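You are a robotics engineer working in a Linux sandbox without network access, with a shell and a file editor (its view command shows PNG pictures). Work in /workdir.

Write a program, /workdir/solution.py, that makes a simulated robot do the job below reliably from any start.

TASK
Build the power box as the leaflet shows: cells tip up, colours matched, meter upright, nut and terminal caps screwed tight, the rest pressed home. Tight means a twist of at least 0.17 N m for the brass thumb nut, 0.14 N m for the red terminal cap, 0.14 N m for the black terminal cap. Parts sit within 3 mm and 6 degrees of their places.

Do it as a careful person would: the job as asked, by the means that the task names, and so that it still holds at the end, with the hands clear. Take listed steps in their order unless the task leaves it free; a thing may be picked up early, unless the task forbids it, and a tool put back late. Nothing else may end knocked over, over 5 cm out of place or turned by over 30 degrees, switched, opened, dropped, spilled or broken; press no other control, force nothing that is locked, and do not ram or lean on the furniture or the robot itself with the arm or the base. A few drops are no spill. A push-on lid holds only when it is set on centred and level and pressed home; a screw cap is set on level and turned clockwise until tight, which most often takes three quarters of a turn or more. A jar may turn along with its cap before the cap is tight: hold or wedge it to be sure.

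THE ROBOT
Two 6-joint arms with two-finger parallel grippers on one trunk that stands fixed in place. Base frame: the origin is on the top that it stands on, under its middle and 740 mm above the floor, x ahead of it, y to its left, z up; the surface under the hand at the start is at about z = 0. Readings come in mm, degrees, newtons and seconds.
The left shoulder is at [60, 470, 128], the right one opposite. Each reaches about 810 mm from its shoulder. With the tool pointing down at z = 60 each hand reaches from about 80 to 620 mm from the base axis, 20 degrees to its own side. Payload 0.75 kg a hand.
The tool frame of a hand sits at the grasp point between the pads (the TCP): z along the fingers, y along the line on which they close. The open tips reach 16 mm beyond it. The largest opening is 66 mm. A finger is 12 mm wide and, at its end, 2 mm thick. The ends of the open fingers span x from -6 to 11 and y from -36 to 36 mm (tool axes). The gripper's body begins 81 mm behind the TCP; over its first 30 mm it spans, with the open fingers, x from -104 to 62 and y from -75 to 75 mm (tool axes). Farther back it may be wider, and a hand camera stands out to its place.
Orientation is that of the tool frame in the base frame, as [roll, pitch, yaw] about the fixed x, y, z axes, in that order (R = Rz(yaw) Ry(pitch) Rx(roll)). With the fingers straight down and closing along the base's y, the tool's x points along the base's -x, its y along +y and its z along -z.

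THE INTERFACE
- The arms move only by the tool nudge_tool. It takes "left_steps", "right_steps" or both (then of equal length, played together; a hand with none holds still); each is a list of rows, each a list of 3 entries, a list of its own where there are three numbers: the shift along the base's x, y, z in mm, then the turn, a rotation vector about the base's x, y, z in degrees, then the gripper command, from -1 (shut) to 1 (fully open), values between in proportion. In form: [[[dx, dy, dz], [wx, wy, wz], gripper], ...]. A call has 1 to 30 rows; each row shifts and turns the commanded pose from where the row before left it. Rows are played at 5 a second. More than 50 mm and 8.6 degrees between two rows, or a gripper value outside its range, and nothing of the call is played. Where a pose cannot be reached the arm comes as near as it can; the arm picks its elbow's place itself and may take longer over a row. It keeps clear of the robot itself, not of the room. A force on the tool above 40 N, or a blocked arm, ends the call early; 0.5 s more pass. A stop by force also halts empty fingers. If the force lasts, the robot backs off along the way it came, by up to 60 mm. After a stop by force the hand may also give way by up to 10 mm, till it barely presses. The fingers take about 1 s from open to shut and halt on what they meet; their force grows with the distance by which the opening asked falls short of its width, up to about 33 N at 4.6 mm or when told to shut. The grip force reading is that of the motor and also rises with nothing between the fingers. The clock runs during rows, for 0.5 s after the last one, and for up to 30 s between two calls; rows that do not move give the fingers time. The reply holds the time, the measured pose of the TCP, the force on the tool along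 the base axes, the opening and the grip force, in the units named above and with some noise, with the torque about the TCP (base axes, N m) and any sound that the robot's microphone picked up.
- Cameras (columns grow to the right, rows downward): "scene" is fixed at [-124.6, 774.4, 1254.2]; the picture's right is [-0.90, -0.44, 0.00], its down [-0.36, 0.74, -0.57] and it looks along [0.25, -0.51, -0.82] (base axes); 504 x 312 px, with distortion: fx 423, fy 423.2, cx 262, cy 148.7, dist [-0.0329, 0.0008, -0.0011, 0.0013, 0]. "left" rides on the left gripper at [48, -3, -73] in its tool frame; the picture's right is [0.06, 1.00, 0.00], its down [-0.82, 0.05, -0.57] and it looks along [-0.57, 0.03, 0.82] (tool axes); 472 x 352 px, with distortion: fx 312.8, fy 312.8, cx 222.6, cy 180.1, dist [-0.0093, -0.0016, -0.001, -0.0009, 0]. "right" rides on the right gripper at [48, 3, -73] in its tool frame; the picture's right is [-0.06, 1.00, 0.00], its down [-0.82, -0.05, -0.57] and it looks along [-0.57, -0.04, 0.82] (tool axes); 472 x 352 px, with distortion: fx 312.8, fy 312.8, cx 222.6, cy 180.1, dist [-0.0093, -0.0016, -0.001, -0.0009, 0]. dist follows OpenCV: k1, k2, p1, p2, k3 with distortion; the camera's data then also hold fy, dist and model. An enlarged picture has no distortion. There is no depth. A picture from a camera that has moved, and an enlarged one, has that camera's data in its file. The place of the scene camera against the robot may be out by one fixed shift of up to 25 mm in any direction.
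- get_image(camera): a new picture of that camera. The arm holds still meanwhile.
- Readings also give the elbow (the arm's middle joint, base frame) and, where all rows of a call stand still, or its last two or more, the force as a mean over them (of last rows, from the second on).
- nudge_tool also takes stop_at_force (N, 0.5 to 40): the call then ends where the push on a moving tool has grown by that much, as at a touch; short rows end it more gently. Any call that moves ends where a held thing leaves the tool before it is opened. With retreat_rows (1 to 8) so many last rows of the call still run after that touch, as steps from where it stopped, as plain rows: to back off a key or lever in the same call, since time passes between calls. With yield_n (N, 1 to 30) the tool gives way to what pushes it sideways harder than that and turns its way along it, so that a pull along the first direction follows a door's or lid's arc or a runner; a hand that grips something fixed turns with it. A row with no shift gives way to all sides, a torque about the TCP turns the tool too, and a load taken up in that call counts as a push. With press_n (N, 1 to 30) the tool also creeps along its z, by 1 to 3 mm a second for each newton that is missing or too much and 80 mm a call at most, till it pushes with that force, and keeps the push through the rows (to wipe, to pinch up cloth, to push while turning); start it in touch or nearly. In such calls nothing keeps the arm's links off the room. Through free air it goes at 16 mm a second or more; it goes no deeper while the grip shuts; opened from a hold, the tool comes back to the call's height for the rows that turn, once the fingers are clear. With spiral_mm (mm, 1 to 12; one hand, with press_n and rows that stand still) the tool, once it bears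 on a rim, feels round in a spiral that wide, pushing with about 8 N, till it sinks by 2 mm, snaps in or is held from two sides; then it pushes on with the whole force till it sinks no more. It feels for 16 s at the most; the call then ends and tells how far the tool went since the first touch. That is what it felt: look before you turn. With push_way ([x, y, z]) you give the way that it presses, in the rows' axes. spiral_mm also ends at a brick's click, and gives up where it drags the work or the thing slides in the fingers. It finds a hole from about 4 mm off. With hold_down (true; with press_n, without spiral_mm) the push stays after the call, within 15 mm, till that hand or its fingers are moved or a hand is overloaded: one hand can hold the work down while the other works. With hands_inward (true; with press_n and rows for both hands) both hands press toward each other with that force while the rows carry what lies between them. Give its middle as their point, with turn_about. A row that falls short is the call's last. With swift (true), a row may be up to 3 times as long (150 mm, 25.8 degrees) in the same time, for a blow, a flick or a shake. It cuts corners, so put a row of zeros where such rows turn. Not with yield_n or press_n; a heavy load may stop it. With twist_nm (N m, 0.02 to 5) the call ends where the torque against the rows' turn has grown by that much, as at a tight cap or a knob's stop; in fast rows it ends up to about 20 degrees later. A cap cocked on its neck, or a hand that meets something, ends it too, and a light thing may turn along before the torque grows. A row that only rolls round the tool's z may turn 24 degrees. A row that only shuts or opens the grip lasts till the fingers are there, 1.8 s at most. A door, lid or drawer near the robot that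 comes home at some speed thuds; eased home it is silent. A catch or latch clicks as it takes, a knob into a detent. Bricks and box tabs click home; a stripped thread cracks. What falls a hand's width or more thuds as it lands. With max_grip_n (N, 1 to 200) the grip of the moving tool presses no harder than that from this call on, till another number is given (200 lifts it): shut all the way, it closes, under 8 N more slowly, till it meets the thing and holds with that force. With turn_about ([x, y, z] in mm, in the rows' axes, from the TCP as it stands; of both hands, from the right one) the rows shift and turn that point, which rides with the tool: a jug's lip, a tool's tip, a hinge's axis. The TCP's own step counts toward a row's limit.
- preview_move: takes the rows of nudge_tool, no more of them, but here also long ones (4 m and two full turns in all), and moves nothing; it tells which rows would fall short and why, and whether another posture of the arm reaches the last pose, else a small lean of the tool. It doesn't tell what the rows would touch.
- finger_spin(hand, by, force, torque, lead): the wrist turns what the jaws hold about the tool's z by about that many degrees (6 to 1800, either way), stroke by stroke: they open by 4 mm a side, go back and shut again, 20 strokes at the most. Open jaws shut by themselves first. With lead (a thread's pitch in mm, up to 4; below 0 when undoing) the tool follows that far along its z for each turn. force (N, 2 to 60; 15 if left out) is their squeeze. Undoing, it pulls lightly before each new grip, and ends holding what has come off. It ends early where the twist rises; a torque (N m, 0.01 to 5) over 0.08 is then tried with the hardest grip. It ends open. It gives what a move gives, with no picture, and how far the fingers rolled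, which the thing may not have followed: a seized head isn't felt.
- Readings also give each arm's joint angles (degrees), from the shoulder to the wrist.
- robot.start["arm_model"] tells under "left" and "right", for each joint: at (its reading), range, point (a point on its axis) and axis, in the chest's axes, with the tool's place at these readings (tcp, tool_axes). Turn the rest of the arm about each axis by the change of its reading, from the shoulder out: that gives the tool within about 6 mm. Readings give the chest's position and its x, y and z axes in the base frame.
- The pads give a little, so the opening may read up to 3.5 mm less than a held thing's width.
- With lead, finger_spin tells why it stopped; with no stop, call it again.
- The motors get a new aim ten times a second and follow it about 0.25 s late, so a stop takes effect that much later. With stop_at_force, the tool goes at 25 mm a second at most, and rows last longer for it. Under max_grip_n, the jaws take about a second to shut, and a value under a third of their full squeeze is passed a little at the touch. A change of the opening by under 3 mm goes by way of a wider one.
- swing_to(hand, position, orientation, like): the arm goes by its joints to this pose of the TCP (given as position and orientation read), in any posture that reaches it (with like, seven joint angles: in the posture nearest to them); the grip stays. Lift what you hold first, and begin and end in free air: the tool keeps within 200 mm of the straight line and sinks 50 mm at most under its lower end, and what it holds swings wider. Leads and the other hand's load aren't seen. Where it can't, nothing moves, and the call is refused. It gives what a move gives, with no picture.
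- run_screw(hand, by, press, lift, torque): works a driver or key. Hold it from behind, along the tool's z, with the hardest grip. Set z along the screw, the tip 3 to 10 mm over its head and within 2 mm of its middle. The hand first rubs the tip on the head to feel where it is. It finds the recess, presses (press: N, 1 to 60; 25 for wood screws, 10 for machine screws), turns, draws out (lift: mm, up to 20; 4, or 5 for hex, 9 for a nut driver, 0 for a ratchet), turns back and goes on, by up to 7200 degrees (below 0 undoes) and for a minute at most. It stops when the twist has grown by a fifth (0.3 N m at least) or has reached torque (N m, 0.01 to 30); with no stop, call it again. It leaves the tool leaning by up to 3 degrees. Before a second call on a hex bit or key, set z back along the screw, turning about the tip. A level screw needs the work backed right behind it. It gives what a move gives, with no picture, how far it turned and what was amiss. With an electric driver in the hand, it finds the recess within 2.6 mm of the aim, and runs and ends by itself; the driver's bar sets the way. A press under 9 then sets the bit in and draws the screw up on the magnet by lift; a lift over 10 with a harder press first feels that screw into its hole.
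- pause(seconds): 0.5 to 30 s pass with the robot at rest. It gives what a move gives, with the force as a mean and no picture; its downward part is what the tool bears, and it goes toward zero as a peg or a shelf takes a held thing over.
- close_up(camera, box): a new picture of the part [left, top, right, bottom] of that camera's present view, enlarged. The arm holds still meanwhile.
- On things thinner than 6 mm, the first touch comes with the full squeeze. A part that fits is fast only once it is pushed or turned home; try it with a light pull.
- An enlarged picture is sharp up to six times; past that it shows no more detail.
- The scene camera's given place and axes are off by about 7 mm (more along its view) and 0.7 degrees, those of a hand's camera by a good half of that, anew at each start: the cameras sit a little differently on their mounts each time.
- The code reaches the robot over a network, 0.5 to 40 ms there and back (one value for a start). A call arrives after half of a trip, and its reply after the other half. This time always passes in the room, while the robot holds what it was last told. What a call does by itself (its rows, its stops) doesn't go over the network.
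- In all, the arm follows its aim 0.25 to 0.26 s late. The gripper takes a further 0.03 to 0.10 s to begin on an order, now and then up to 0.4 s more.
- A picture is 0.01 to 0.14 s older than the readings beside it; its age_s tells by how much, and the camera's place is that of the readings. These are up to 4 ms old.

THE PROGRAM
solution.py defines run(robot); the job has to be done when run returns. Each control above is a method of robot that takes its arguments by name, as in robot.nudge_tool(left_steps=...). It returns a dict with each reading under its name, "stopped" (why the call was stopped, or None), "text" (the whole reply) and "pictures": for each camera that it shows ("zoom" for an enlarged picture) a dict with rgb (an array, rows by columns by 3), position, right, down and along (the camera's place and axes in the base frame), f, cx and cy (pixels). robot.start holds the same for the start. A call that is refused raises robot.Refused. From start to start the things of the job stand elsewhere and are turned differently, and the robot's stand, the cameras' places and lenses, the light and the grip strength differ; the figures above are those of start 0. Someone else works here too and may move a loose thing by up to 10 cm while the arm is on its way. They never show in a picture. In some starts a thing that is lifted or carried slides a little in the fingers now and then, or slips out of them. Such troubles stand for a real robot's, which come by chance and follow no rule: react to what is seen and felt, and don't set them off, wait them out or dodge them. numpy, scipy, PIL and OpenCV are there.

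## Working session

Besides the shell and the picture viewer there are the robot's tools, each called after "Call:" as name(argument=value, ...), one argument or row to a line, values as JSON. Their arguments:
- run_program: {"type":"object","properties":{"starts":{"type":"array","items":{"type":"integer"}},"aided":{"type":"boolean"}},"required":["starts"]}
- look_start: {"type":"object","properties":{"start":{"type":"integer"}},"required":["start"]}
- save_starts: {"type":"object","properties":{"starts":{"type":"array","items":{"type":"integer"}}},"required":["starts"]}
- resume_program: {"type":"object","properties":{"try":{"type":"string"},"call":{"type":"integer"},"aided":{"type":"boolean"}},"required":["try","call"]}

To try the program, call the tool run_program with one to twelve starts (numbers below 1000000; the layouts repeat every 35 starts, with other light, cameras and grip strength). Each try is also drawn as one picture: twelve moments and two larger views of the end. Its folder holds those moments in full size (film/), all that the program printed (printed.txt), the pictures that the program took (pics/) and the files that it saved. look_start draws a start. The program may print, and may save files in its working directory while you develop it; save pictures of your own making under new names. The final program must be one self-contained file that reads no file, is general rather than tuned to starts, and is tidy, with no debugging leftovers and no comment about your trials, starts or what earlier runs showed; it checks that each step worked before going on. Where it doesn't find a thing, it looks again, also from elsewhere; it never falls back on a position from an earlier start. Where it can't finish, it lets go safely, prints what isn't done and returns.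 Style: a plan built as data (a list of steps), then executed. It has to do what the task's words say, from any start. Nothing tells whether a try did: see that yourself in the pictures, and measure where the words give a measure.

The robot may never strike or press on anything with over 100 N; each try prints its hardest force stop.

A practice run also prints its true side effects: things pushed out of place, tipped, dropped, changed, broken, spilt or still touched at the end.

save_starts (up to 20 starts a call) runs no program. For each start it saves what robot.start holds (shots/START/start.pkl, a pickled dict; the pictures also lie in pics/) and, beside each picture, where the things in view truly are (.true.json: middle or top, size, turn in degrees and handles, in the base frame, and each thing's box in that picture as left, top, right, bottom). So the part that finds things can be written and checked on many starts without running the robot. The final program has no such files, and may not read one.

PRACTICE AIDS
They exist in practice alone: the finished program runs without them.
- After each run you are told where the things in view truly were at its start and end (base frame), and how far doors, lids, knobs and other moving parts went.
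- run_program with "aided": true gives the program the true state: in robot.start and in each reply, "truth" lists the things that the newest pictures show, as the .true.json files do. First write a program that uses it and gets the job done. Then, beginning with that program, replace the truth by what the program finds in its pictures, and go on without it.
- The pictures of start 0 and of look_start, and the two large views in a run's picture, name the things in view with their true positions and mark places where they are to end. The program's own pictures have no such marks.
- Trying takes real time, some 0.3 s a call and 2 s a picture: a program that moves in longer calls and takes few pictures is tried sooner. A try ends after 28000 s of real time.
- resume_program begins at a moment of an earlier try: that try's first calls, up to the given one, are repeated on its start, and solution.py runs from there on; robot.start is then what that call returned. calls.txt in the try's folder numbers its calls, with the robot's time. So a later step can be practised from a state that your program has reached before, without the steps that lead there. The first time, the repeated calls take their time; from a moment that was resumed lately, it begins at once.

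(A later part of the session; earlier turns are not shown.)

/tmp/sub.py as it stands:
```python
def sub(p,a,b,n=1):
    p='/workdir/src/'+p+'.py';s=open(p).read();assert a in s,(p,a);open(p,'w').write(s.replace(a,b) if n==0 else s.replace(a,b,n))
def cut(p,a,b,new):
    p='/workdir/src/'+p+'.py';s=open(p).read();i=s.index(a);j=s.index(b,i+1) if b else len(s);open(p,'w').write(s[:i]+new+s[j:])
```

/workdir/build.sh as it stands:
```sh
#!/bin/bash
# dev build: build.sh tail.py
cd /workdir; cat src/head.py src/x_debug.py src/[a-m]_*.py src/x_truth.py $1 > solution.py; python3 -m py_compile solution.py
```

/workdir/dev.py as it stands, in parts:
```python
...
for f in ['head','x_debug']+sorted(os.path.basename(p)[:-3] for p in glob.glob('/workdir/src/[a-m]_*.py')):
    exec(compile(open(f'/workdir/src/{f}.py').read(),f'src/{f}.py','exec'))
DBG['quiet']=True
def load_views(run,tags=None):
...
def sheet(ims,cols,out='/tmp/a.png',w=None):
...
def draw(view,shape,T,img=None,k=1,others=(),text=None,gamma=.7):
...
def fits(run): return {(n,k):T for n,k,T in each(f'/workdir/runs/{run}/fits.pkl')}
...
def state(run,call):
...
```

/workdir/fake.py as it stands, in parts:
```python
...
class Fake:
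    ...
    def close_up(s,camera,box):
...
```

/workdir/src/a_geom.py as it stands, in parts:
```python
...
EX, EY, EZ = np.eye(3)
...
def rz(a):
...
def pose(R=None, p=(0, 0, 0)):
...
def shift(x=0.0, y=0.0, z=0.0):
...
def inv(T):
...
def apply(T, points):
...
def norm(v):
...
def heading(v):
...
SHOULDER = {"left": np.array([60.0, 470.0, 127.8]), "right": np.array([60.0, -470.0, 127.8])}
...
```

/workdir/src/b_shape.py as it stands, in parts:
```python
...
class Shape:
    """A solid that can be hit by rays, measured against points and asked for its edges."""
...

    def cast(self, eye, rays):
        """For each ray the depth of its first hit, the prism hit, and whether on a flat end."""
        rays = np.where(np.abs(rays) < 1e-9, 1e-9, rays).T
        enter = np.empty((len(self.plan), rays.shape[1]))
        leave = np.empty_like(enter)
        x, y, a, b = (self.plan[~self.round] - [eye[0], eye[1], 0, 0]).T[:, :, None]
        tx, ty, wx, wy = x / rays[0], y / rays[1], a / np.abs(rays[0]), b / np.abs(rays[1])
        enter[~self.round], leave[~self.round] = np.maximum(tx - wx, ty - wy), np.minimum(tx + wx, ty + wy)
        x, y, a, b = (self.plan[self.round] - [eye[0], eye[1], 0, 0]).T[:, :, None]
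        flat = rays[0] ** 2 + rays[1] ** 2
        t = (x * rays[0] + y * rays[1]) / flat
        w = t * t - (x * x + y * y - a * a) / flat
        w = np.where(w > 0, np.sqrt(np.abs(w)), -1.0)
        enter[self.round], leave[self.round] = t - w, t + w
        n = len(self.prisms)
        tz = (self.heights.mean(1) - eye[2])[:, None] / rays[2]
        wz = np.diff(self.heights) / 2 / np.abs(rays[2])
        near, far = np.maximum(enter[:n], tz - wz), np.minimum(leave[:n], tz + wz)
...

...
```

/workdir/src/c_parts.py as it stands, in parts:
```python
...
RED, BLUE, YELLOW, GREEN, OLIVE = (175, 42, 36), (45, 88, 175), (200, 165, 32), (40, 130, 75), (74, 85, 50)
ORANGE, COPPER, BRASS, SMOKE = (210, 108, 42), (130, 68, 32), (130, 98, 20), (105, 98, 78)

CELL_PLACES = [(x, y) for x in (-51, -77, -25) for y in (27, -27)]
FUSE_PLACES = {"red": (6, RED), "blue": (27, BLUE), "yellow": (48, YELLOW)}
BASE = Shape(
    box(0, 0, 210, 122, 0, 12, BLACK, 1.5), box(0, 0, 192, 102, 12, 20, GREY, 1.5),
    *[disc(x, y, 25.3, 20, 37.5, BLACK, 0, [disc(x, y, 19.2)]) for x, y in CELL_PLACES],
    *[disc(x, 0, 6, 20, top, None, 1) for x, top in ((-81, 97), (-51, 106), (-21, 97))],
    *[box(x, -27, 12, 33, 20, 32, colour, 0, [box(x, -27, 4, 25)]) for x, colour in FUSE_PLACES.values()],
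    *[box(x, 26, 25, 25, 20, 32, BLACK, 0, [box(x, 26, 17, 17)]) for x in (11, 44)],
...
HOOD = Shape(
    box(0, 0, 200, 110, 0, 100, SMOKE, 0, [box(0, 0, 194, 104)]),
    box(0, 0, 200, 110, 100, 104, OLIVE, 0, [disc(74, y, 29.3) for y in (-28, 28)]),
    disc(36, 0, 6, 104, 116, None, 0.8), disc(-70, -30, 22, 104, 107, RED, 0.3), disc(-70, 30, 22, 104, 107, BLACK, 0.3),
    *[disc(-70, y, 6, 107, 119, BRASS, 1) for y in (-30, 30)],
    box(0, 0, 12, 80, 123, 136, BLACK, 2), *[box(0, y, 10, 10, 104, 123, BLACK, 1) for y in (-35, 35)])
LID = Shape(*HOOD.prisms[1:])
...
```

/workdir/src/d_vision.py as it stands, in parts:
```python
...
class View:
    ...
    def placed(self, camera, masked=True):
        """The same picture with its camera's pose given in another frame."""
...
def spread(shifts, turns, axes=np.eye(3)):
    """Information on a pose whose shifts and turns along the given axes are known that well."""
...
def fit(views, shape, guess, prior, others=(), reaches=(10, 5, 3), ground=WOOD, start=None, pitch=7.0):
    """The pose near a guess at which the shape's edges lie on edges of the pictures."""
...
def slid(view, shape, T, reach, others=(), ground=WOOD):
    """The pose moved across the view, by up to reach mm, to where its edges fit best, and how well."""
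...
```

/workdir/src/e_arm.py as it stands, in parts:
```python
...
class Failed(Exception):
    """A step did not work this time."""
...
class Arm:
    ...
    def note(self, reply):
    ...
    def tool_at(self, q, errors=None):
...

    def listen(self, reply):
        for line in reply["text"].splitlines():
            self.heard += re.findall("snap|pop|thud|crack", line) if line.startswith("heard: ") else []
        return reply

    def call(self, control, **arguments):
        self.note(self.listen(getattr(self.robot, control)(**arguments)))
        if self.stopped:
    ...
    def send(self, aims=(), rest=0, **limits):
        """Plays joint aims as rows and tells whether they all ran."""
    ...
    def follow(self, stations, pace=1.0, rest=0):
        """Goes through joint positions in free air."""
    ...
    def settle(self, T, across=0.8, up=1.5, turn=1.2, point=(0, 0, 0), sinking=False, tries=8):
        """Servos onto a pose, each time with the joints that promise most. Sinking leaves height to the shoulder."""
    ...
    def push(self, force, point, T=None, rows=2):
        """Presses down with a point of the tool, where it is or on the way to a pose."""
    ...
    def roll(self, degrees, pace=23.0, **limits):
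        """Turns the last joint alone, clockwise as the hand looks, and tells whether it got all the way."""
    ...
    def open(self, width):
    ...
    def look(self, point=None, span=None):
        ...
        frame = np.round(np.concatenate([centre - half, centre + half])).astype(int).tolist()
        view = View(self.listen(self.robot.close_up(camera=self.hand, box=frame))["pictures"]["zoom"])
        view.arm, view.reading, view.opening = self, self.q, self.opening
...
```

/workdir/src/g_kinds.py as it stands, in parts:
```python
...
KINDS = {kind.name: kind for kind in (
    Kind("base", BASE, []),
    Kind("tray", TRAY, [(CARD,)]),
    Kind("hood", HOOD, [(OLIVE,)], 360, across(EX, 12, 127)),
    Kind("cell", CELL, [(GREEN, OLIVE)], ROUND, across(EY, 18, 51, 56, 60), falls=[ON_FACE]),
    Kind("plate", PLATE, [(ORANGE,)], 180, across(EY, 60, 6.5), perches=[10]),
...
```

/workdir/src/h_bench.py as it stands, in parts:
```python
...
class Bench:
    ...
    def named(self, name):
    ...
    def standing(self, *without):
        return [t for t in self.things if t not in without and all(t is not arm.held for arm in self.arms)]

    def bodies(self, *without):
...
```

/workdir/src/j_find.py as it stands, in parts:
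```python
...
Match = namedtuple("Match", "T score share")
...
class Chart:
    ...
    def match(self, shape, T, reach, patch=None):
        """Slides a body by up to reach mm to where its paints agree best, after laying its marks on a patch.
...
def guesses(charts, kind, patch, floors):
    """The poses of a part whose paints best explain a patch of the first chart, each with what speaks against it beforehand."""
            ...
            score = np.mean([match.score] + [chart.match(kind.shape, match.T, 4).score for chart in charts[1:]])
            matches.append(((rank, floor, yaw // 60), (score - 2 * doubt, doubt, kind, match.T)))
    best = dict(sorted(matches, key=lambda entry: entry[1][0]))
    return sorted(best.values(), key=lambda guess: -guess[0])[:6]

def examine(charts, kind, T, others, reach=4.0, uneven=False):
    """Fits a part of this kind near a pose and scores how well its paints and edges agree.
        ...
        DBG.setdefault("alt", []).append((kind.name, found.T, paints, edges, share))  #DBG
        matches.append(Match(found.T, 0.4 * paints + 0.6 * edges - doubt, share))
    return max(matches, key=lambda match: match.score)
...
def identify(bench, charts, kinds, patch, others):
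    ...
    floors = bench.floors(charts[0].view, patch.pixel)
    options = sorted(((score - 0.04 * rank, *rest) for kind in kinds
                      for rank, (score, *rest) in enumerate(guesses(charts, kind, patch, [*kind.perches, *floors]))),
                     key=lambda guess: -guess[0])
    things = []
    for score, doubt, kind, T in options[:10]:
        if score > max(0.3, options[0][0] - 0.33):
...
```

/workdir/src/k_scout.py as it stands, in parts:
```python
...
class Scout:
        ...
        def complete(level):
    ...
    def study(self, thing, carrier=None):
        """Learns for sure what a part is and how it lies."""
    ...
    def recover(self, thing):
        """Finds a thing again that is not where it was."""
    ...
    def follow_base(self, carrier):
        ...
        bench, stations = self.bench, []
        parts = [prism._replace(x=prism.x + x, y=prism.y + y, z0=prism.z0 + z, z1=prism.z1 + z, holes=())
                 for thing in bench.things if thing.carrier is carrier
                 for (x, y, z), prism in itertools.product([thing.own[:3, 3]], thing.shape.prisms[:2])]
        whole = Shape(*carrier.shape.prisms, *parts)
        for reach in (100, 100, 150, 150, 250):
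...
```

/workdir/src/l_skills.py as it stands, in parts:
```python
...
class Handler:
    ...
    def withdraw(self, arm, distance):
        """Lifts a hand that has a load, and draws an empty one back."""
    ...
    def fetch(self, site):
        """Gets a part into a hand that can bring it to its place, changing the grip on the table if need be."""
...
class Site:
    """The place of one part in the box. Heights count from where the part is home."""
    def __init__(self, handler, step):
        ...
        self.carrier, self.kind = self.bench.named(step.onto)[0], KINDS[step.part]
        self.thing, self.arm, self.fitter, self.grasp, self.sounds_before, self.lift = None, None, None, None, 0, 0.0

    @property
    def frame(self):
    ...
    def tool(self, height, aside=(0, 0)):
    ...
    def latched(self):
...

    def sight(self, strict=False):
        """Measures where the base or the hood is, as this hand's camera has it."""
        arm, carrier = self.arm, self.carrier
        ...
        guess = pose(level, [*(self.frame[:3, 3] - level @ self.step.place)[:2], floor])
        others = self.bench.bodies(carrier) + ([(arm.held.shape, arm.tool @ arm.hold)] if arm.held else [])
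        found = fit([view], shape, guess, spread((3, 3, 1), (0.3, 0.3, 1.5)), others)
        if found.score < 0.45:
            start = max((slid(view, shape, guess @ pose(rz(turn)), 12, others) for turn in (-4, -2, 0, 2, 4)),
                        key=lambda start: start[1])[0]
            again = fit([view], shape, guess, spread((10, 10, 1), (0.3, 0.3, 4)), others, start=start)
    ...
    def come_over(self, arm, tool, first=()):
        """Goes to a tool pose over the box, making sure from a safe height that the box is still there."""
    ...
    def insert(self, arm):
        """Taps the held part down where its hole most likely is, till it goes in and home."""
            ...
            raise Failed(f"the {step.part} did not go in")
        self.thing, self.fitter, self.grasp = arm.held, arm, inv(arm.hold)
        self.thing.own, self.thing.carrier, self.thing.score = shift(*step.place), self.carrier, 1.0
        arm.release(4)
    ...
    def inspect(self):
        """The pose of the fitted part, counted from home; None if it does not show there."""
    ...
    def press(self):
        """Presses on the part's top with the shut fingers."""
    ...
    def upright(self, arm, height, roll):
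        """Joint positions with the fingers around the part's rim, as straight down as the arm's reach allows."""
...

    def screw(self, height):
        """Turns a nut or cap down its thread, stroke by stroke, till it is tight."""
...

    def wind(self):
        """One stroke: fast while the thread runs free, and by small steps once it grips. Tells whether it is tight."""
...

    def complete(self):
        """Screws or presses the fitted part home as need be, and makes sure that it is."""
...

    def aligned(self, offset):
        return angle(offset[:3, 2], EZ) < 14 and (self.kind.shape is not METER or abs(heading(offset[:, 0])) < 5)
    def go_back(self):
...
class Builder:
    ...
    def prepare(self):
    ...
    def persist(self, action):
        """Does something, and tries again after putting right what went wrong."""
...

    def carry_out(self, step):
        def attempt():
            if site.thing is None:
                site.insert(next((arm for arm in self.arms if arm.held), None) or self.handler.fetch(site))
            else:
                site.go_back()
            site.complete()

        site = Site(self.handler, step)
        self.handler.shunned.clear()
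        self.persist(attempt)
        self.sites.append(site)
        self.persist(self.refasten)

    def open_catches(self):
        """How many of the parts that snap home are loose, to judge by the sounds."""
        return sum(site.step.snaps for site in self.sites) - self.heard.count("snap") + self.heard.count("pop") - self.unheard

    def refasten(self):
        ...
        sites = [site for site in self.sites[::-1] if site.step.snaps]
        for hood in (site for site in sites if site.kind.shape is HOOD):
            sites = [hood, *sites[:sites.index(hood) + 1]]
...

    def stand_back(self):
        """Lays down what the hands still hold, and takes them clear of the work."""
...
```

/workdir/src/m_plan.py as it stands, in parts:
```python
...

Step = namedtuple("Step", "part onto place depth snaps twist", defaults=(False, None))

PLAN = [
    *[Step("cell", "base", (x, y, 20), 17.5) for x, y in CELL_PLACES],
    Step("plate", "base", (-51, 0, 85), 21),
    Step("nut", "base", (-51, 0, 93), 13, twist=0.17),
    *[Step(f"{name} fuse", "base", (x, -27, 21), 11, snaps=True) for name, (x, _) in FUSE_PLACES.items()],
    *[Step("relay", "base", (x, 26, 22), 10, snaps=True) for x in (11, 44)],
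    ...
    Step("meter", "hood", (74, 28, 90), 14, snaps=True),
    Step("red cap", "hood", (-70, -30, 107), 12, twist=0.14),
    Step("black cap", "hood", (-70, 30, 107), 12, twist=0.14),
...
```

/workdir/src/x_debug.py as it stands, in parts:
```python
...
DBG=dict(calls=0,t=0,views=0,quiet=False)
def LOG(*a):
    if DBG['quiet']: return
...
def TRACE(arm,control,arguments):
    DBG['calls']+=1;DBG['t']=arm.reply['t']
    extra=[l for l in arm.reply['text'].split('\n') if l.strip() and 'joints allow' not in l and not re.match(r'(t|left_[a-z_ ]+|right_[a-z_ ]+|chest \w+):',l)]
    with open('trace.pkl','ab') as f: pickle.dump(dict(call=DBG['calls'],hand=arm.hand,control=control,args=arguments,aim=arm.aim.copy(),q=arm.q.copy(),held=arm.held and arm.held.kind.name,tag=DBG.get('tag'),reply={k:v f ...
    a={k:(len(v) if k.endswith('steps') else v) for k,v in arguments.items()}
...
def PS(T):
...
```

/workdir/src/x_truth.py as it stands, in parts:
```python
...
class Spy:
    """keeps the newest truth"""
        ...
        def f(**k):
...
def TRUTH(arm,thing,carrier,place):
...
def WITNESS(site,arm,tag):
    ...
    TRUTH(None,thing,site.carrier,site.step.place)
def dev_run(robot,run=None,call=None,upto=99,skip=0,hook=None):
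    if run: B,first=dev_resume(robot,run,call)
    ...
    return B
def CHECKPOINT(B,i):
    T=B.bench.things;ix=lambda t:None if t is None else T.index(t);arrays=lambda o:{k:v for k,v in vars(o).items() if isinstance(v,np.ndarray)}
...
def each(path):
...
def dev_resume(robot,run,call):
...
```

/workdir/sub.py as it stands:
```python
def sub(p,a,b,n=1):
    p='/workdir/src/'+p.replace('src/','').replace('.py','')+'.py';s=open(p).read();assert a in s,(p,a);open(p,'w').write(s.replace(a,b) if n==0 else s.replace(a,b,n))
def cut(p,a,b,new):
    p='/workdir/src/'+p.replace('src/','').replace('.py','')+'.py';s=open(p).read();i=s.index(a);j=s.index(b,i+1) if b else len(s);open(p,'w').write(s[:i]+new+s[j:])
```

View /tmp/a.png

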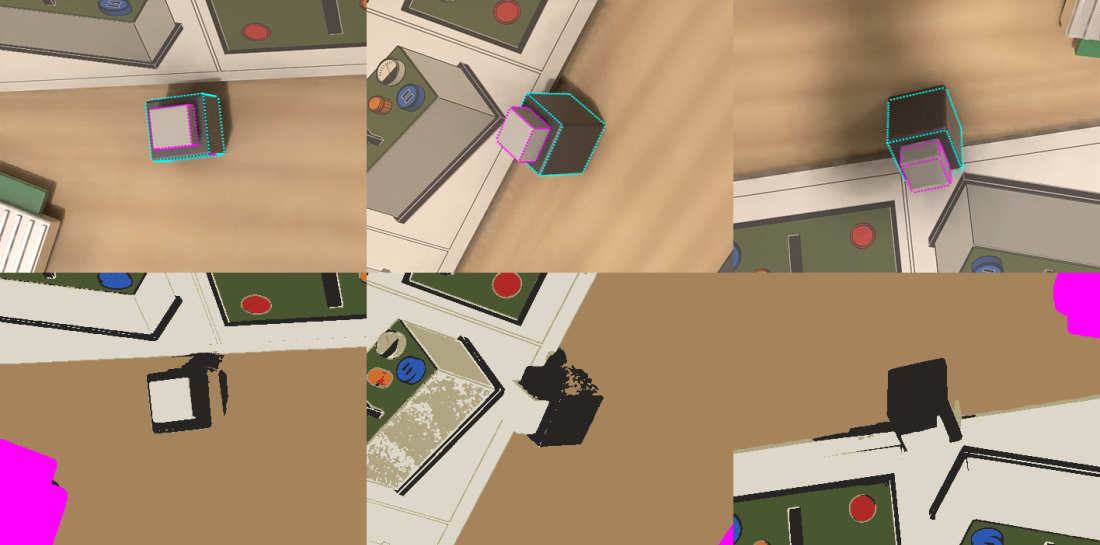

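```bash
cd /workdir && cat > /tmp/e2.py <<'EOF'
exec(open('/workdir/sub.py').read())
cut('j_find','''    best = dict(sorted(matches, key=lambda entry: entry[1][0]))''','def examine(','''    best, rivals = dict(sorted(matches, key=lambda entry: entry[1][0])), Counter()
    for (rank, _, _), (score, doubt, T) in sorted(best.items(), key=lambda entry: -entry[1][0]):
        yield score - 0.05 * rivals[rank] - 0.005 * sum(rivals.values()), doubt, kind, T
        rivals[rank] += 1


''')
sub('j_find','(score - 2 * doubt, doubt, kind, match.T)','(score - 2 * doubt, doubt, match.T)')
cut('j_find','''    options = sorted(((score - 0.04''','''    things = []''','''    options = sorted((guess for kind in kinds for guess in guesses(charts, kind, patch, [*kind.perches, *floors])),
                     key=lambda guess: -guess[0])
''')
sub('j_find','options[:10]','options[:min(6 * len(kinds), 11)]')
sub('j_find','''        matches.append(Match(found.T, 0.4 * paints + 0.6 * edges - doubt, share))''','''        sunk = max(0.0, -4 - apply(found.T, shape.cloud)[:, 2].min())
        matches.append(Match(found.T, 0.4 * paints + 0.6 * edges - doubt - sunk / 60, share))''')
sub('j_find','apply(found.T, shape.cloud)[:, 2].min()','apply(found.T, shape.corners)[:, 2].min()')
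EOF
./py /tmp/e2.py; cat det2.py
```

```text
# offline survey on a run's pictures
from near import *
def detect(run):
    s=int(run.split('start')[1]);d=next(each(f'/workdir/runs/{run}/states.pkl'));B=state(run,d['calls']);A={a.hand:a for a in B.arms};V=[];cal=[]
    for v in load_views(run,lambda x,n:x['call']<=d['calls']):
        v.arm.gains=A[v.hand].gains
        if not np.abs(v.errors[:6]).max():
            if v.f<320: v.arm.errors=A[v.hand].errors;cal.append(v.arm.adopt(v))
        elif v.f<320: V.append((v,[]))
        else: V[-1][1].append(v)
    base=B.named('base')[0].T;T=[t for t in map(thing_from_truth,truth(s)) if t];dd=base[:3,3]-T[0].T[:3,3]
    for t in T: t.T=shift(*dd)@t.T
    t0=time.time();bench=Bench([]);bench.things=[Thing(KINDS['base'],base)];S=Scout(bench,Counter(p.part for p in PLAN)+Counter(['base','tray']));n=[0];S.views=cal
    for v,Z in V[:12]:
        def look(p,span):
            n[0]+=1;z=min(Z,key=lambda z:norm(z.project(p)-z.size/2),default=None)
            return z if z and norm(z.project(p)-z.size/2)<110 else v
        v.arm.look=look;S.scan(v)
    S.tour=lambda *a:[];S.take_stock()
    out=[];left=list(T)
    for f in bench.things:
        t=min(T,key=lambda t:norm(t.middle-f.middle));d=norm(t.middle-f.middle)
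        if d<14 and t.kind is f.kind:
            if t in left: left.remove(t)
            a=angle(t.T[:3,2],f.T[:3,2]) if f.kind.period==15 else min(norm(rotvec(inv(t.T)@f.T@pose(rz(k)))) for k in range(0,360,f.kind.period))
            if d>6 or a>10 or f.score<.5: out.append('%s %.2f !!d%.0f a%.0f%s'%(f.kind.name,f.score,d,a,' PLAIN'*int(f.plain)))
        elif d<14 or f.score<.55 or f not in S.ranked(f.kind.name): out.append('%s %.2f @%d,%d%s%s'%(f.kind.name.upper(),f.score,*f.middle[:2],' lying' if f.T[2,2]<.9 else '',' !!is '+t.kind.name if d<14 else ''))
    print(s,'%.0fs'%(time.time()-t0),n,sum(len(z) for _,z in V[:12]),'; '.join(out)+''.join(' !!MISSED %s %d,%d'%(t.kind.name,*t.middle[:2]) for t in left),'short',dict(S.stock-Counter(t.kind.name for t in bench.things)),'study',sum(not t.plain for t in bench.things),flush=True)
    im=np.zeros((186,340,3),np.uint8)
    for p in sorted(bench.cloud().tolist(),key=lambda p:p[2]): cv2.circle(im,(int((800-p[1])/5),int((800-p[0])/5)),1,(0,90,160),-1)
    for p in bench.clutter: cv2.circle(im,(int((800-p[1])/5),int((800-p[0])/5)),1,(255,255-min(255,p[2]*2),0),-1)
    cv2.putText(im,str(s),(3,180),0,.5,(255,255,255),1);np.save(f'/tmp/map{s}.npy',im)
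if __name__=='__main__':
    for s in sys.argv[1:]: detect(s.replace('_','_start'))
```

```bash
cd /workdir && sed -i 's/apply(found.T, shape.corners)\[:, 2\].min())/apply(found.T, shape.creases(10)[:, :3])[:, 2].min())/' src/j_find.py && sed -i 's/;S.views=cal$/;S.calibrate=lambda:cal+[v for v,_ in V[:12]]/' det2.py && ./py /tmp/c6.py | head -2; ls -d runs/02[0-5]* | tr '\n' ' ' | sed 's/runs\///g; s/_start/_/g'; (./py det2.py 026_0 026_1 026_2 026_3 026_4 026_5 > /tmp/d1.txt 2>&1 &) ; timeout 560 ./py det2.py 026_6 026_7 026_8 026_9 026_10 026_11 > /tmp/d2.txt 2>&1; cat /tmp/d1.txt /tmp/d2.txt
```

```text
[('relay', array([493.44, -66.51,  17.99]))]
0.44 0.5363768108841254 [496.2 -64.6 36.5 | -179.9 0.6 -173.5]
021_1 021_3 022_1 022_10 022_3 022_4 022_5 022_9 023_3 024_1 024_2 025_1 025_10 025_13 025_14 025_18 025_2 025_20 025_26 025_32 025_4 025_5 025_8 0 24s [58] 70  short {} study 5
1 31s [50] 69 red fuse 0.76 !!d1 a152 PLAIN; METER 0.49 @274,480 !!MISSED meter 108,-265 short {} study 4
2 25s [56] 60 red fuse 0.75 !!d2 a173; BLACK CAP 0.51 @199,-236 lying short {} study 9
3 26s [41] 52 BLACK CAP 0.52 @186,-289 short {'red cap': 1} study 5
4 29s [70] 74 cell 0.73 !!d5 a90 short {} study 6
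5 29s [58] 74 cell 0.75 !!d4 a92 short {'red cap': 1} study 8
6 37s [71] 86 blue fuse 0.76 !!d2 a118 PLAIN short {} study 5
7 30s [66] 82  short {'black cap': 1} study 2
8 24s [55] 64 cell 0.66 !!d9 a90; charger 0.66 !!d6 a60 PLAIN short {} study 6
9 40s [88] 102 nut 0.65 !!d7 a90 short {} study 6
10 21s [57] 59 cell 0.67 !!d6 a1 PLAIN short {} study 4
11 31s [51] 78 cell 0.63 !!d7 a1; cell 0.73 !!d6 a1 !!MISSED nut 142,-114 short {'nut': 1} study 5
```

```bash
cd /workdir && sed -i "s|exec(compile(open(f'/workdir/src/{f}.py').read()|exec(compile(open(os.environ.get('SRC','/workdir/src')+f'/{f}.py').read()|" dev.py && sed -i 's/;S.calibrate=lambda/;S.views=cal;S.calibrate=lambda/' det2.py && (SRC=bak/src_026 ./py det2.py 026_1 026_3 026_5 > /tmp/d1.txt 2>&1 &) ; SRC=bak/src_026 ./py det2.py 026_7 026_11 026_8 026_6 > /tmp/d2.txt 2>&1; cat /tmp/d1.txt /tmp/d2.txt; for s in 1 3 5 7 11; do grep -m1 survey runs/026_start$s/log.txt | cut -c1-30; done
```

```text
1 32s [50] 69 red fuse 0.76 !!d1 a152 PLAIN; METER 0.49 @274,480 !!MISSED meter 108,-265 short {} study 6
3 25s [41] 52 BLACK CAP 0.46 @185,-288 short {'red cap': 1} study 5
5 26s [57] 74 cell 0.77 !!d1 a91 short {'red cap': 1} study 9
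7 29s [71] 82 BLACK CAP 0.46 @738,-415 lying short {} study 4
11 31s [57] 78 BLACK CAP 0.52 @257,-401 lying; cell 0.68 !!d7 a1 !!MISSED nut 142,-114 short {'nut': 1} study 7
8 22s [55] 64 cell 0.72 !!d1 a90; charger 0.67 !!d6 a60 PLAIN short {} study 7
6 32s [75] 86 blue fuse 0.76 !!d2 a119 PLAIN short {} study 7
 130  120.9 survey 10 ['tray 0
 206  207.3 survey 29 ['nut 0.
 177  163.3 survey 19 ['red fu
 190  167.2 survey 19 ['cell 0
 186  164.4 survey 19 ['red fu
```

```bash
cd /workdir && cat > /tmp/e2.py <<'EOF'
exec(open('/workdir/sub.py').read())
sub('b_shape','''    def cast(self, eye, rays):''','''    def placed(self, x, y, z):
        """Its prisms at another place, without their holes."""
        return [p._replace(x=p.x + x, y=p.y + y, z0=p.z0 + z, z1=p.z1 + z, holes=()) for p in self.prisms]

    def cast(self, eye, rays):''')
cut('k_scout','''        parts = [prism._replace(''','''        whole = Shape(''','''        parts = [prism for thing in bench.things if thing.carrier is carrier for prism in thing.shape.placed(*thing.own[:3, 3])[:2]]
''')
EOF
./py /tmp/e2.py; cat > sg3.py <<'EOF'
exec(open('/workdir/dev.py').read())
def level(T,place,z):
    R=rz(heading(T[:,0]));p=apply(T,place)-R@place;return pose(R,[*p[:2],z])
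P=spread((3,3,1),(.3,.3,1.5));ims=[];ALL=[]
for s in sys.argv[2:]:
    run=f'{sys.argv[1]}_start{s}';F=fits(run);log=open(f'runs/{run}/log.txt').read();S=list(each(f'runs/{run}/states.pkl'))
    ns={int(n):int(k) for k,n in re.findall(r'stroke (\d+) .*\n(?:.*(?: > |TRUTH).*\n)+.*sight view (\d+)',log)}
    for v in load_views(run,lambda d,n:n in ns):
        step=PLAN[[d for d in S if d['calls']<v.call][-1]['step']];B=state(run,v.call-1);c=B.named(step.onto)[0];sh=KINDS[step.part].shape
        h=max(0,(6 if step.part=='nut' else 4)-.9*(ns[v.number]+1));place=np.array(step.place,float);own,z=(LID,12) if step.onto=='hood' else (BASE,0)
        G=level(F[max(n for n,k in F if k==step.onto and n<v.number),step.onto],place,z);c.T=G;o=B.bodies(c)
        a=fit([v],own,G,P,o+[(sh,G@shift(*place))]);W=Shape(*own.prisms,*sh.placed(*place+h*EZ));b=fit([v],W,G,P,o,reaches=(14,10,5,3))
        C=b.T@shift(*place+h*EZ);cc=fit([v],sh,C,spread((3,3,.1),.3),[],reaches=(8,5,3),ground=OLIVE if z else ORANGE,start=slid(v,sh,C,4,[],OLIVE if z else ORANGE)[0],pitch=4)
        da,db=(norm((apply(f.T,place+h*EZ)-cc.T[:3,3])[:2]) for f in(a,b));ALL.append((step.part,da,db,a.score,b.score,cc.score,a.count,b.count,apply(b.T,place)[2]-z-place[2]))
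        if max(da,db)>1.8:
            print(s,v.number,step.part,np.round(ALL[-1][1:],2));ims.append(draw(v,W,b.T,others=o,text=f'{s}:{v.number}'))
for k in('nut','red cap','black cap'): print(k,np.percentile([a[1:] for a in ALL if a[0]==k],[10,50,90],axis=0))
sheet(ims[:12],4,w=1600)
EOF
./py sg3.py 026 0 1 4 5 6 7 8 9 11
```

```text
9 305 nut [  6.68   0.45   0.31   0.71   0.32 373.   394.    -0.3 ]
nut [[  0.05   0.02   0.64   0.58   0.35 136.3  181.9   -0.85]
 [  0.16   0.06   0.67   0.6    0.45 176.5  224.5   -0.17]
 [  0.43   0.14   0.71   0.63   0.48 236.   267.8    0.45]]
red cap [[  0.43   0.25   0.57   0.59   0.64  87.   170.5   -1.02]
 [  0.84   0.46   0.69   0.65   0.7  187.5  326.5   -0.13]
 [  1.03   0.59   0.73   0.69   0.77 266.5  478.5    1.55]]
black cap [[  0.37   0.17   0.54   0.56   0.46  75.4  141.6   -1.6 ]
 [  0.57   0.29   0.68   0.58   0.53  89.   212.    -0.22]
 [  0.85   0.48   0.78   0.62   0.59 130.   235.     1.61]]
```

View /tmp/a.png

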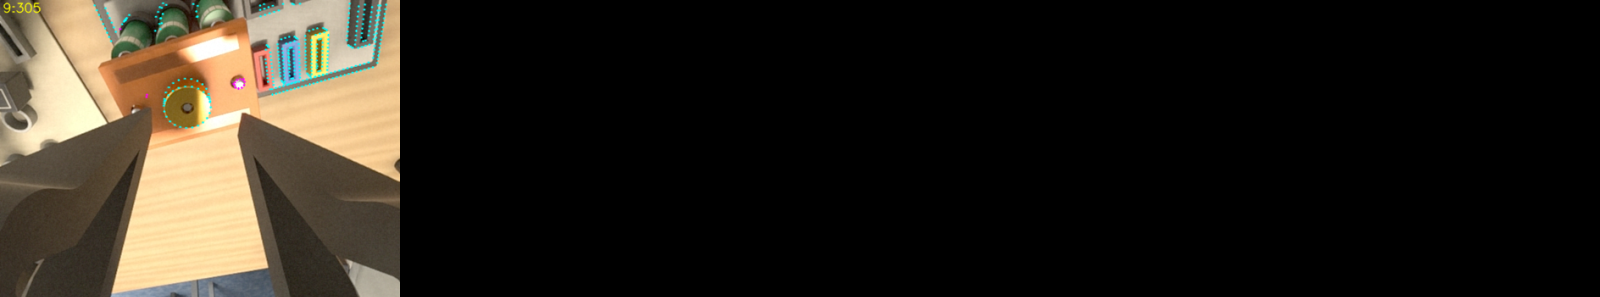

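```bash
cd /workdir && grep -h -E " END |CRASH" runs/026_*/log.txt | sed "s/'snap'/s/g; s/'pop'/P/g; s/, //g" | cut -c1-120; cat > /tmp/e2.py <<'EOF'
exec(open('/workdir/sub.py').read())
sub('l_skills','''        self.thing, self.arm, self.fitter, self.grasp, self.sounds_before, self.lift = None, None, None, None, 0, 0.0
''','''        self.thing, self.arm, self.fitter, self.grasp = None, None, None, None
        self.sounds_before, self.turned, self.sure = 0, 0.0, False
''')
sub('l_skills','''    def sight(self, strict=False):
        """Measures where the base or the hood is, as this hand's camera has it."""''','''    def sight(self, strict=False, height=None):
        """Measures where the base or the hood is, as this hand's camera has it; by the part too, if its height is given."""''')
sub('l_skills','''        others = self.bench.bodies(carrier) + ([(arm.held.shape, arm.tool @ arm.hold)] if arm.held else [])
''','''        others = self.bench.bodies(carrier) + ([(arm.held.shape, arm.tool @ arm.hold)] if arm.held else [])
        if height is not None:
            shape = Shape(*shape.prisms, *self.kind.shape.placed(*self.step.place + height * EZ))
            others = self.bench.bodies(carrier, self.thing)
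''')
sub('l_skills','''        self.thing, self.fitter, self.grasp = arm.held, arm, inv(arm.hold)
''','''        self.turned, self.sure = 0.0, (self.latched() or step.twist > 0) and self.aligned(self.offset())
        self.thing, self.fitter, self.grasp = arm.held, arm, inv(arm.hold)
''')
cut('l_skills','    def screw(self, height):','    def wind(self):','''    def screw(self):
        """Turns a nut or cap down its thread, stroke by stroke, till it is tight. One that binds early is backed off."""
        arm = max(self.bench.arms, key=lambda arm: 10 * (arm is self.arm) - max(norm(self.frame[:3, 3] - SHOULDER[arm.hand]), 480))
        arm.grip = width = self.kind.grips[0].width + 8
        height = max(0.0, self.step.turns - self.turned) * THREAD_PITCH
        self.come_over(arm, arm.tool_at(self.upright(arm, height + 25, -160)))
        arm.follow([self.upright(arm, height + 20, -160)])
        arm.follow([self.upright(arm, height + 1, -160)], pace=0.3)
        for stroke in range(16):
            self.sight(height=height)
            arm.settle(arm.tool_at(self.upright(arm, height, arm.q[5])), 0.9, 1.2, 0.9, 10 * EZ, tries=5)
            arm.open(0)
            if abs(arm.opening - width + 9) > 3.5:
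                arm.open(width)
                raise Failed(f"the fingers missed the {self.step.part}")
            arm.push(1.5, 10 * EZ, rows=1)
            start, tight = arm.q[5], self.wind()
            if tight and stroke < 6 and self.turned + (arm.q[5] - start) / 360 < self.step.turns - 1.2:
                LOG("  BINDS", self.turned, arm.q[5] - start)  #DBG
                tight = not arm.roll(start - 5 - arm.aim[5])
            self.turned += (arm.q[5] - start) / 360
            height = max(0.0, self.step.turns - self.turned) * THREAD_PITCH
            LOG("  stroke", stroke, arm.q[5] - start, "w", arm.opening, "Mz", arm.torque[2], "turned", self.turned, apply(inv(self.frame), arm.tool[:3, 3]))  #DBG
            if arm.torque[2] > 0.1:
                arm.send([arm.q])
            arm.open(width)
            WITNESS(self, arm, "stroke")  #DBG
            if tight:
                return self.handler.withdraw(arm, 40)
            arm.roll(-163 - arm.q[5])
        raise Failed(f"the {self.step.part} did not get tight")

''')
cut('l_skills','    def complete(self):','    def aligned(self','''    def build(self):
        """Fits the part unless it is in already, screws or presses it home as need be, and makes sure that it is."""
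        step = self.step
        if self.thing is None:
            self.insert(next((arm for arm in self.bench.arms if arm.held), None) or self.handler.fetch(self))
        else:
            self.sure = False
            self.go_back()
        if self.kind.shape is HOOD:
            return self.press()
        height = 0.0 if self.sure else self.check(step.depth)
        if step.twist:
            self.screw()
            if self.turned < step.turns - 1.2:
                self.check(3)
        elif not self.latched() and (step.snaps or height > 3):
            self.press()
            self.check(step.depth if self.latched() else -np.inf if step.snaps else 3)

    def check(self, most):
        """The height of the part. Where a glance does not show it in its place, at most so high, it is studied.
        One that is amiss counts as loose again."""
        thing, offset = self.thing, self.inspect()
        if offset is None or offset[2, 3] > most or not self.aligned(offset):
            self.loosen()
            self.handler.scout.study(thing, self.carrier)
            offset = inv(self.frame) @ thing.T
            LOG("  CHECKED", PS(offset))  #DBG
            if offset[2, 3] > max(most, 2.5) or norm(offset[:2, 3]) > 3.5 or not self.aligned(offset):
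                raise Failed(f"the {self.step.part} does not sit in its place")
            self.thing, thing.own, thing.carrier = thing, shift(*self.step.place), self.carrier
            self.go_back()
        return offset[2, 3]

    def loosen(self):
        self.thing.own, self.thing.carrier, self.thing.plain = self.thing.T, None, True
        self.handler.latest, self.thing = self.thing, None

''')
cut('l_skills','    def carry_out(self, step):','    def open_catches','''    def carry_out(self, step):
        site = Site(self.handler, step)
        self.handler.shunned.clear()
        self.persist(site.build)
        self.sites.append(site)
        self.persist(self.refasten)
        if self.hood and self.open_catches() > 0:
            LOG("RESEAT")  #DBG
            self.hood.loosen()
            self.persist(self.hood.build)
        self.unheard += self.open_catches()

    @property
    def hood(self):
        return next((site for site in self.sites if site.kind.shape is HOOD), None)

''')
cut('l_skills','''        for hood in (site for site in sites if''','    def stand_back','''        if self.hood:
            sites = [self.hood, *sites[:sites.index(self.hood) + 1]]
        for site in sites:
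            if self.open_catches() > 0:
                site.go_back()
                site.press()

    def finish(self):
        """Presses the hood once more, since the work on top of it can loosen it."""
        self.hood.go_back()
        self.hood.press()

''')
sub('l_skills','''    def open_catches(self):
        """How many of the parts that snap home are loose, to judge by the sounds."""''','''    def open_catches(self):
        """How many of the parts that snap home have newly come loose, to judge by the sounds."""''')
sub('l_skills','''    def carry_out(self, step):
''','''    def carry_out(self, step):
        """Builds a part in and fastens what came loose by it. A hood that will not catch again is lifted and set on anew."""
''')
sub('h_bench','''        return [t for t in self.things if t not in without and all(t is not arm.held for arm in self.arms)]''','''        held = [arm.held for arm in self.arms if arm.held]
        return [thing for thing in self.things if thing not in without and thing not in held and thing.carrier not in held]''')
sub('c_parts','CELL_PLACES =','THREAD_PITCH = 1.0\nCELL_PLACES =')
sub('m_plan','''Step = namedtuple("Step", "part onto place depth snaps twist", defaults=(False, None))''','''# Each part goes onto the base or the hood, at a place in that one's frame, by a guided way of some depth.
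# It snaps home, or is screwed on by about so many turns up to a twist in N m, or just sits there.
Step = namedtuple("Step", "part onto place depth snaps turns twist", defaults=(False, 0, 0.0))''')
sub('m_plan','13, twist','13, turns=6, twist');sub('m_plan','12, twist','12, turns=4, twist',0)
sub('e_arm','''        self.note(self.listen(getattr(self.robot, control)(**arguments)))''','''        self.note(self.ask(control, **arguments))''')
sub('e_arm','''self.listen(self.robot.close_up(camera=self.hand, box=frame))''','''self.ask("close_up", camera=self.hand, box=frame)''')
sub('e_arm','''    def listen(self, reply):
''','''    def ask(self, control, **arguments):
        """Calls the robot and notes what its microphone picked up."""
        try:
            reply = getattr(self.robot, control)(**arguments)
        except self.robot.Refused as refusal:
            raise Failed(f"the robot refused a call: {refusal}") from refusal
''')
sub('x_debug','''    DBG['calls']+=1;DBG['t']=arm.reply['t']
''','''    DBG['calls']+=1;DBG['t']=arm.reply['t']
    if DBG['calls']>DBG.get('cap',1e9): LOG('CAPPED');raise Capped
''')
sub('x_debug','def LOG(','class Capped(BaseException): pass\ndef LOG(')
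cut('x_truth','def dev_run(','def CHECKPOINT','''def dev_run(robot,run=None,call=None,upto=99,skip=0,hook=None,spare=550):
    import resource
    try: return dev_run2(robot,run,call,upto,skip,hook,spare)
    except Capped: print('capped')
    finally: LOG('USAGE',resource.getrusage(0).ru_maxrss//1000,'MB',time.process_time())
def dev_run2(robot,run,call,upto,skip,hook,spare):
    if run: B,first=dev_resume(robot,run,call)
    else: B=Builder(Spy(robot));B.prepare();first=skip
    c0=DBG['calls'];DBG['cap']=c0+spare
    if hook: hook(B)
    for i,step in list(enumerate(PLAN))[first:upto]:
        CHECKPOINT(B,i);LOG('=====',i,step.part);DBG['cap']=min(DBG['calls']+450,c0+spare+60*(i-first+1))
        try: B.carry_out(step)
        except Failed as e:
            LOG('GAVE UP',e);print('gave up',step.part,e);return B
        except Exception:
            import traceback;LOG('CRASH',traceback.format_exc());print('crash',step.part,traceback.format_exc()[-300:])
            try: B.recover(None)
            except Exception: return B
            if step.part in('hood','plate'): return B
    CHECKPOINT(B,99);DBG['cap']+=100
    if upto>20: B.persist(B.finish)
    B.persist(B.stand_back);LOG('END',B.heard,B.unheard)
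    return B
''')
EOF
./py /tmp/e2.py; cat /tmp/tail.py; ./build.sh /tmp/tail.py; ./py names.py; sed -i 's|/GAVE UP/{printf "GAVEUP"}|/GAVE UP/{printf "GAVEUP"} /CAPPED/{printf "CAPPED"} /CRASH/{printf "CRASH"} /RESEAT/{printf "RESEAT"} /BINDS/{printf "BINDS"} /CHECKED/{printf "C"}|' st; ./st 026_start10 | cut -c1-900
```

```text
1433 1623.5 END [ssssssssssPsPs] 0
1287 1431.6 END [ssssssssssPsPs] 0
1335 1474.0 END [ssssssssssPsP] 1
3527 3757.0 END [sssssssssPs] 0
5625 6696.2 END [ssssssPssPsssPs] 0
2284 2728.5 END [sssssssssPssPsPsPs] 0
1572 1691.3 END [sssssssssPssPsPsPs] 0
1707 1857.3 END [ssssssssssPsPs] 0
1658 1952.2 END [sssssssssPssPsPsPs] 0
def run(robot): dev_run(robot)
unused ['wrap', 'ON_BACK', 'ON_RIGHT', 'dev_leaflet', 'TELL', 'run']
unused methods ['__getattr__']
026_start10: ?| cel@121 t| cel@151 ttt| cel@228 t| cel@256 t| cel@290 t| cel@329 [336:cell slipped out of the fi]?tttttttttttt[506:cell did not go in]Pt| pla@547 t| nut@574 twwwwwww| redf@677 t| bluf@711 t| yelf@741 t| rel@768 t| rel@798 t| cha@828 Pt| hoo@885 tp| kno@925 t| out@950 t| met@984 t(pop)p| redc@1035 t(pop)ww[1111:fingers missed the red cap]wwwCppppp| blac@1218 [1226:black cap is not where it ]?twwwwwp end@1335
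```

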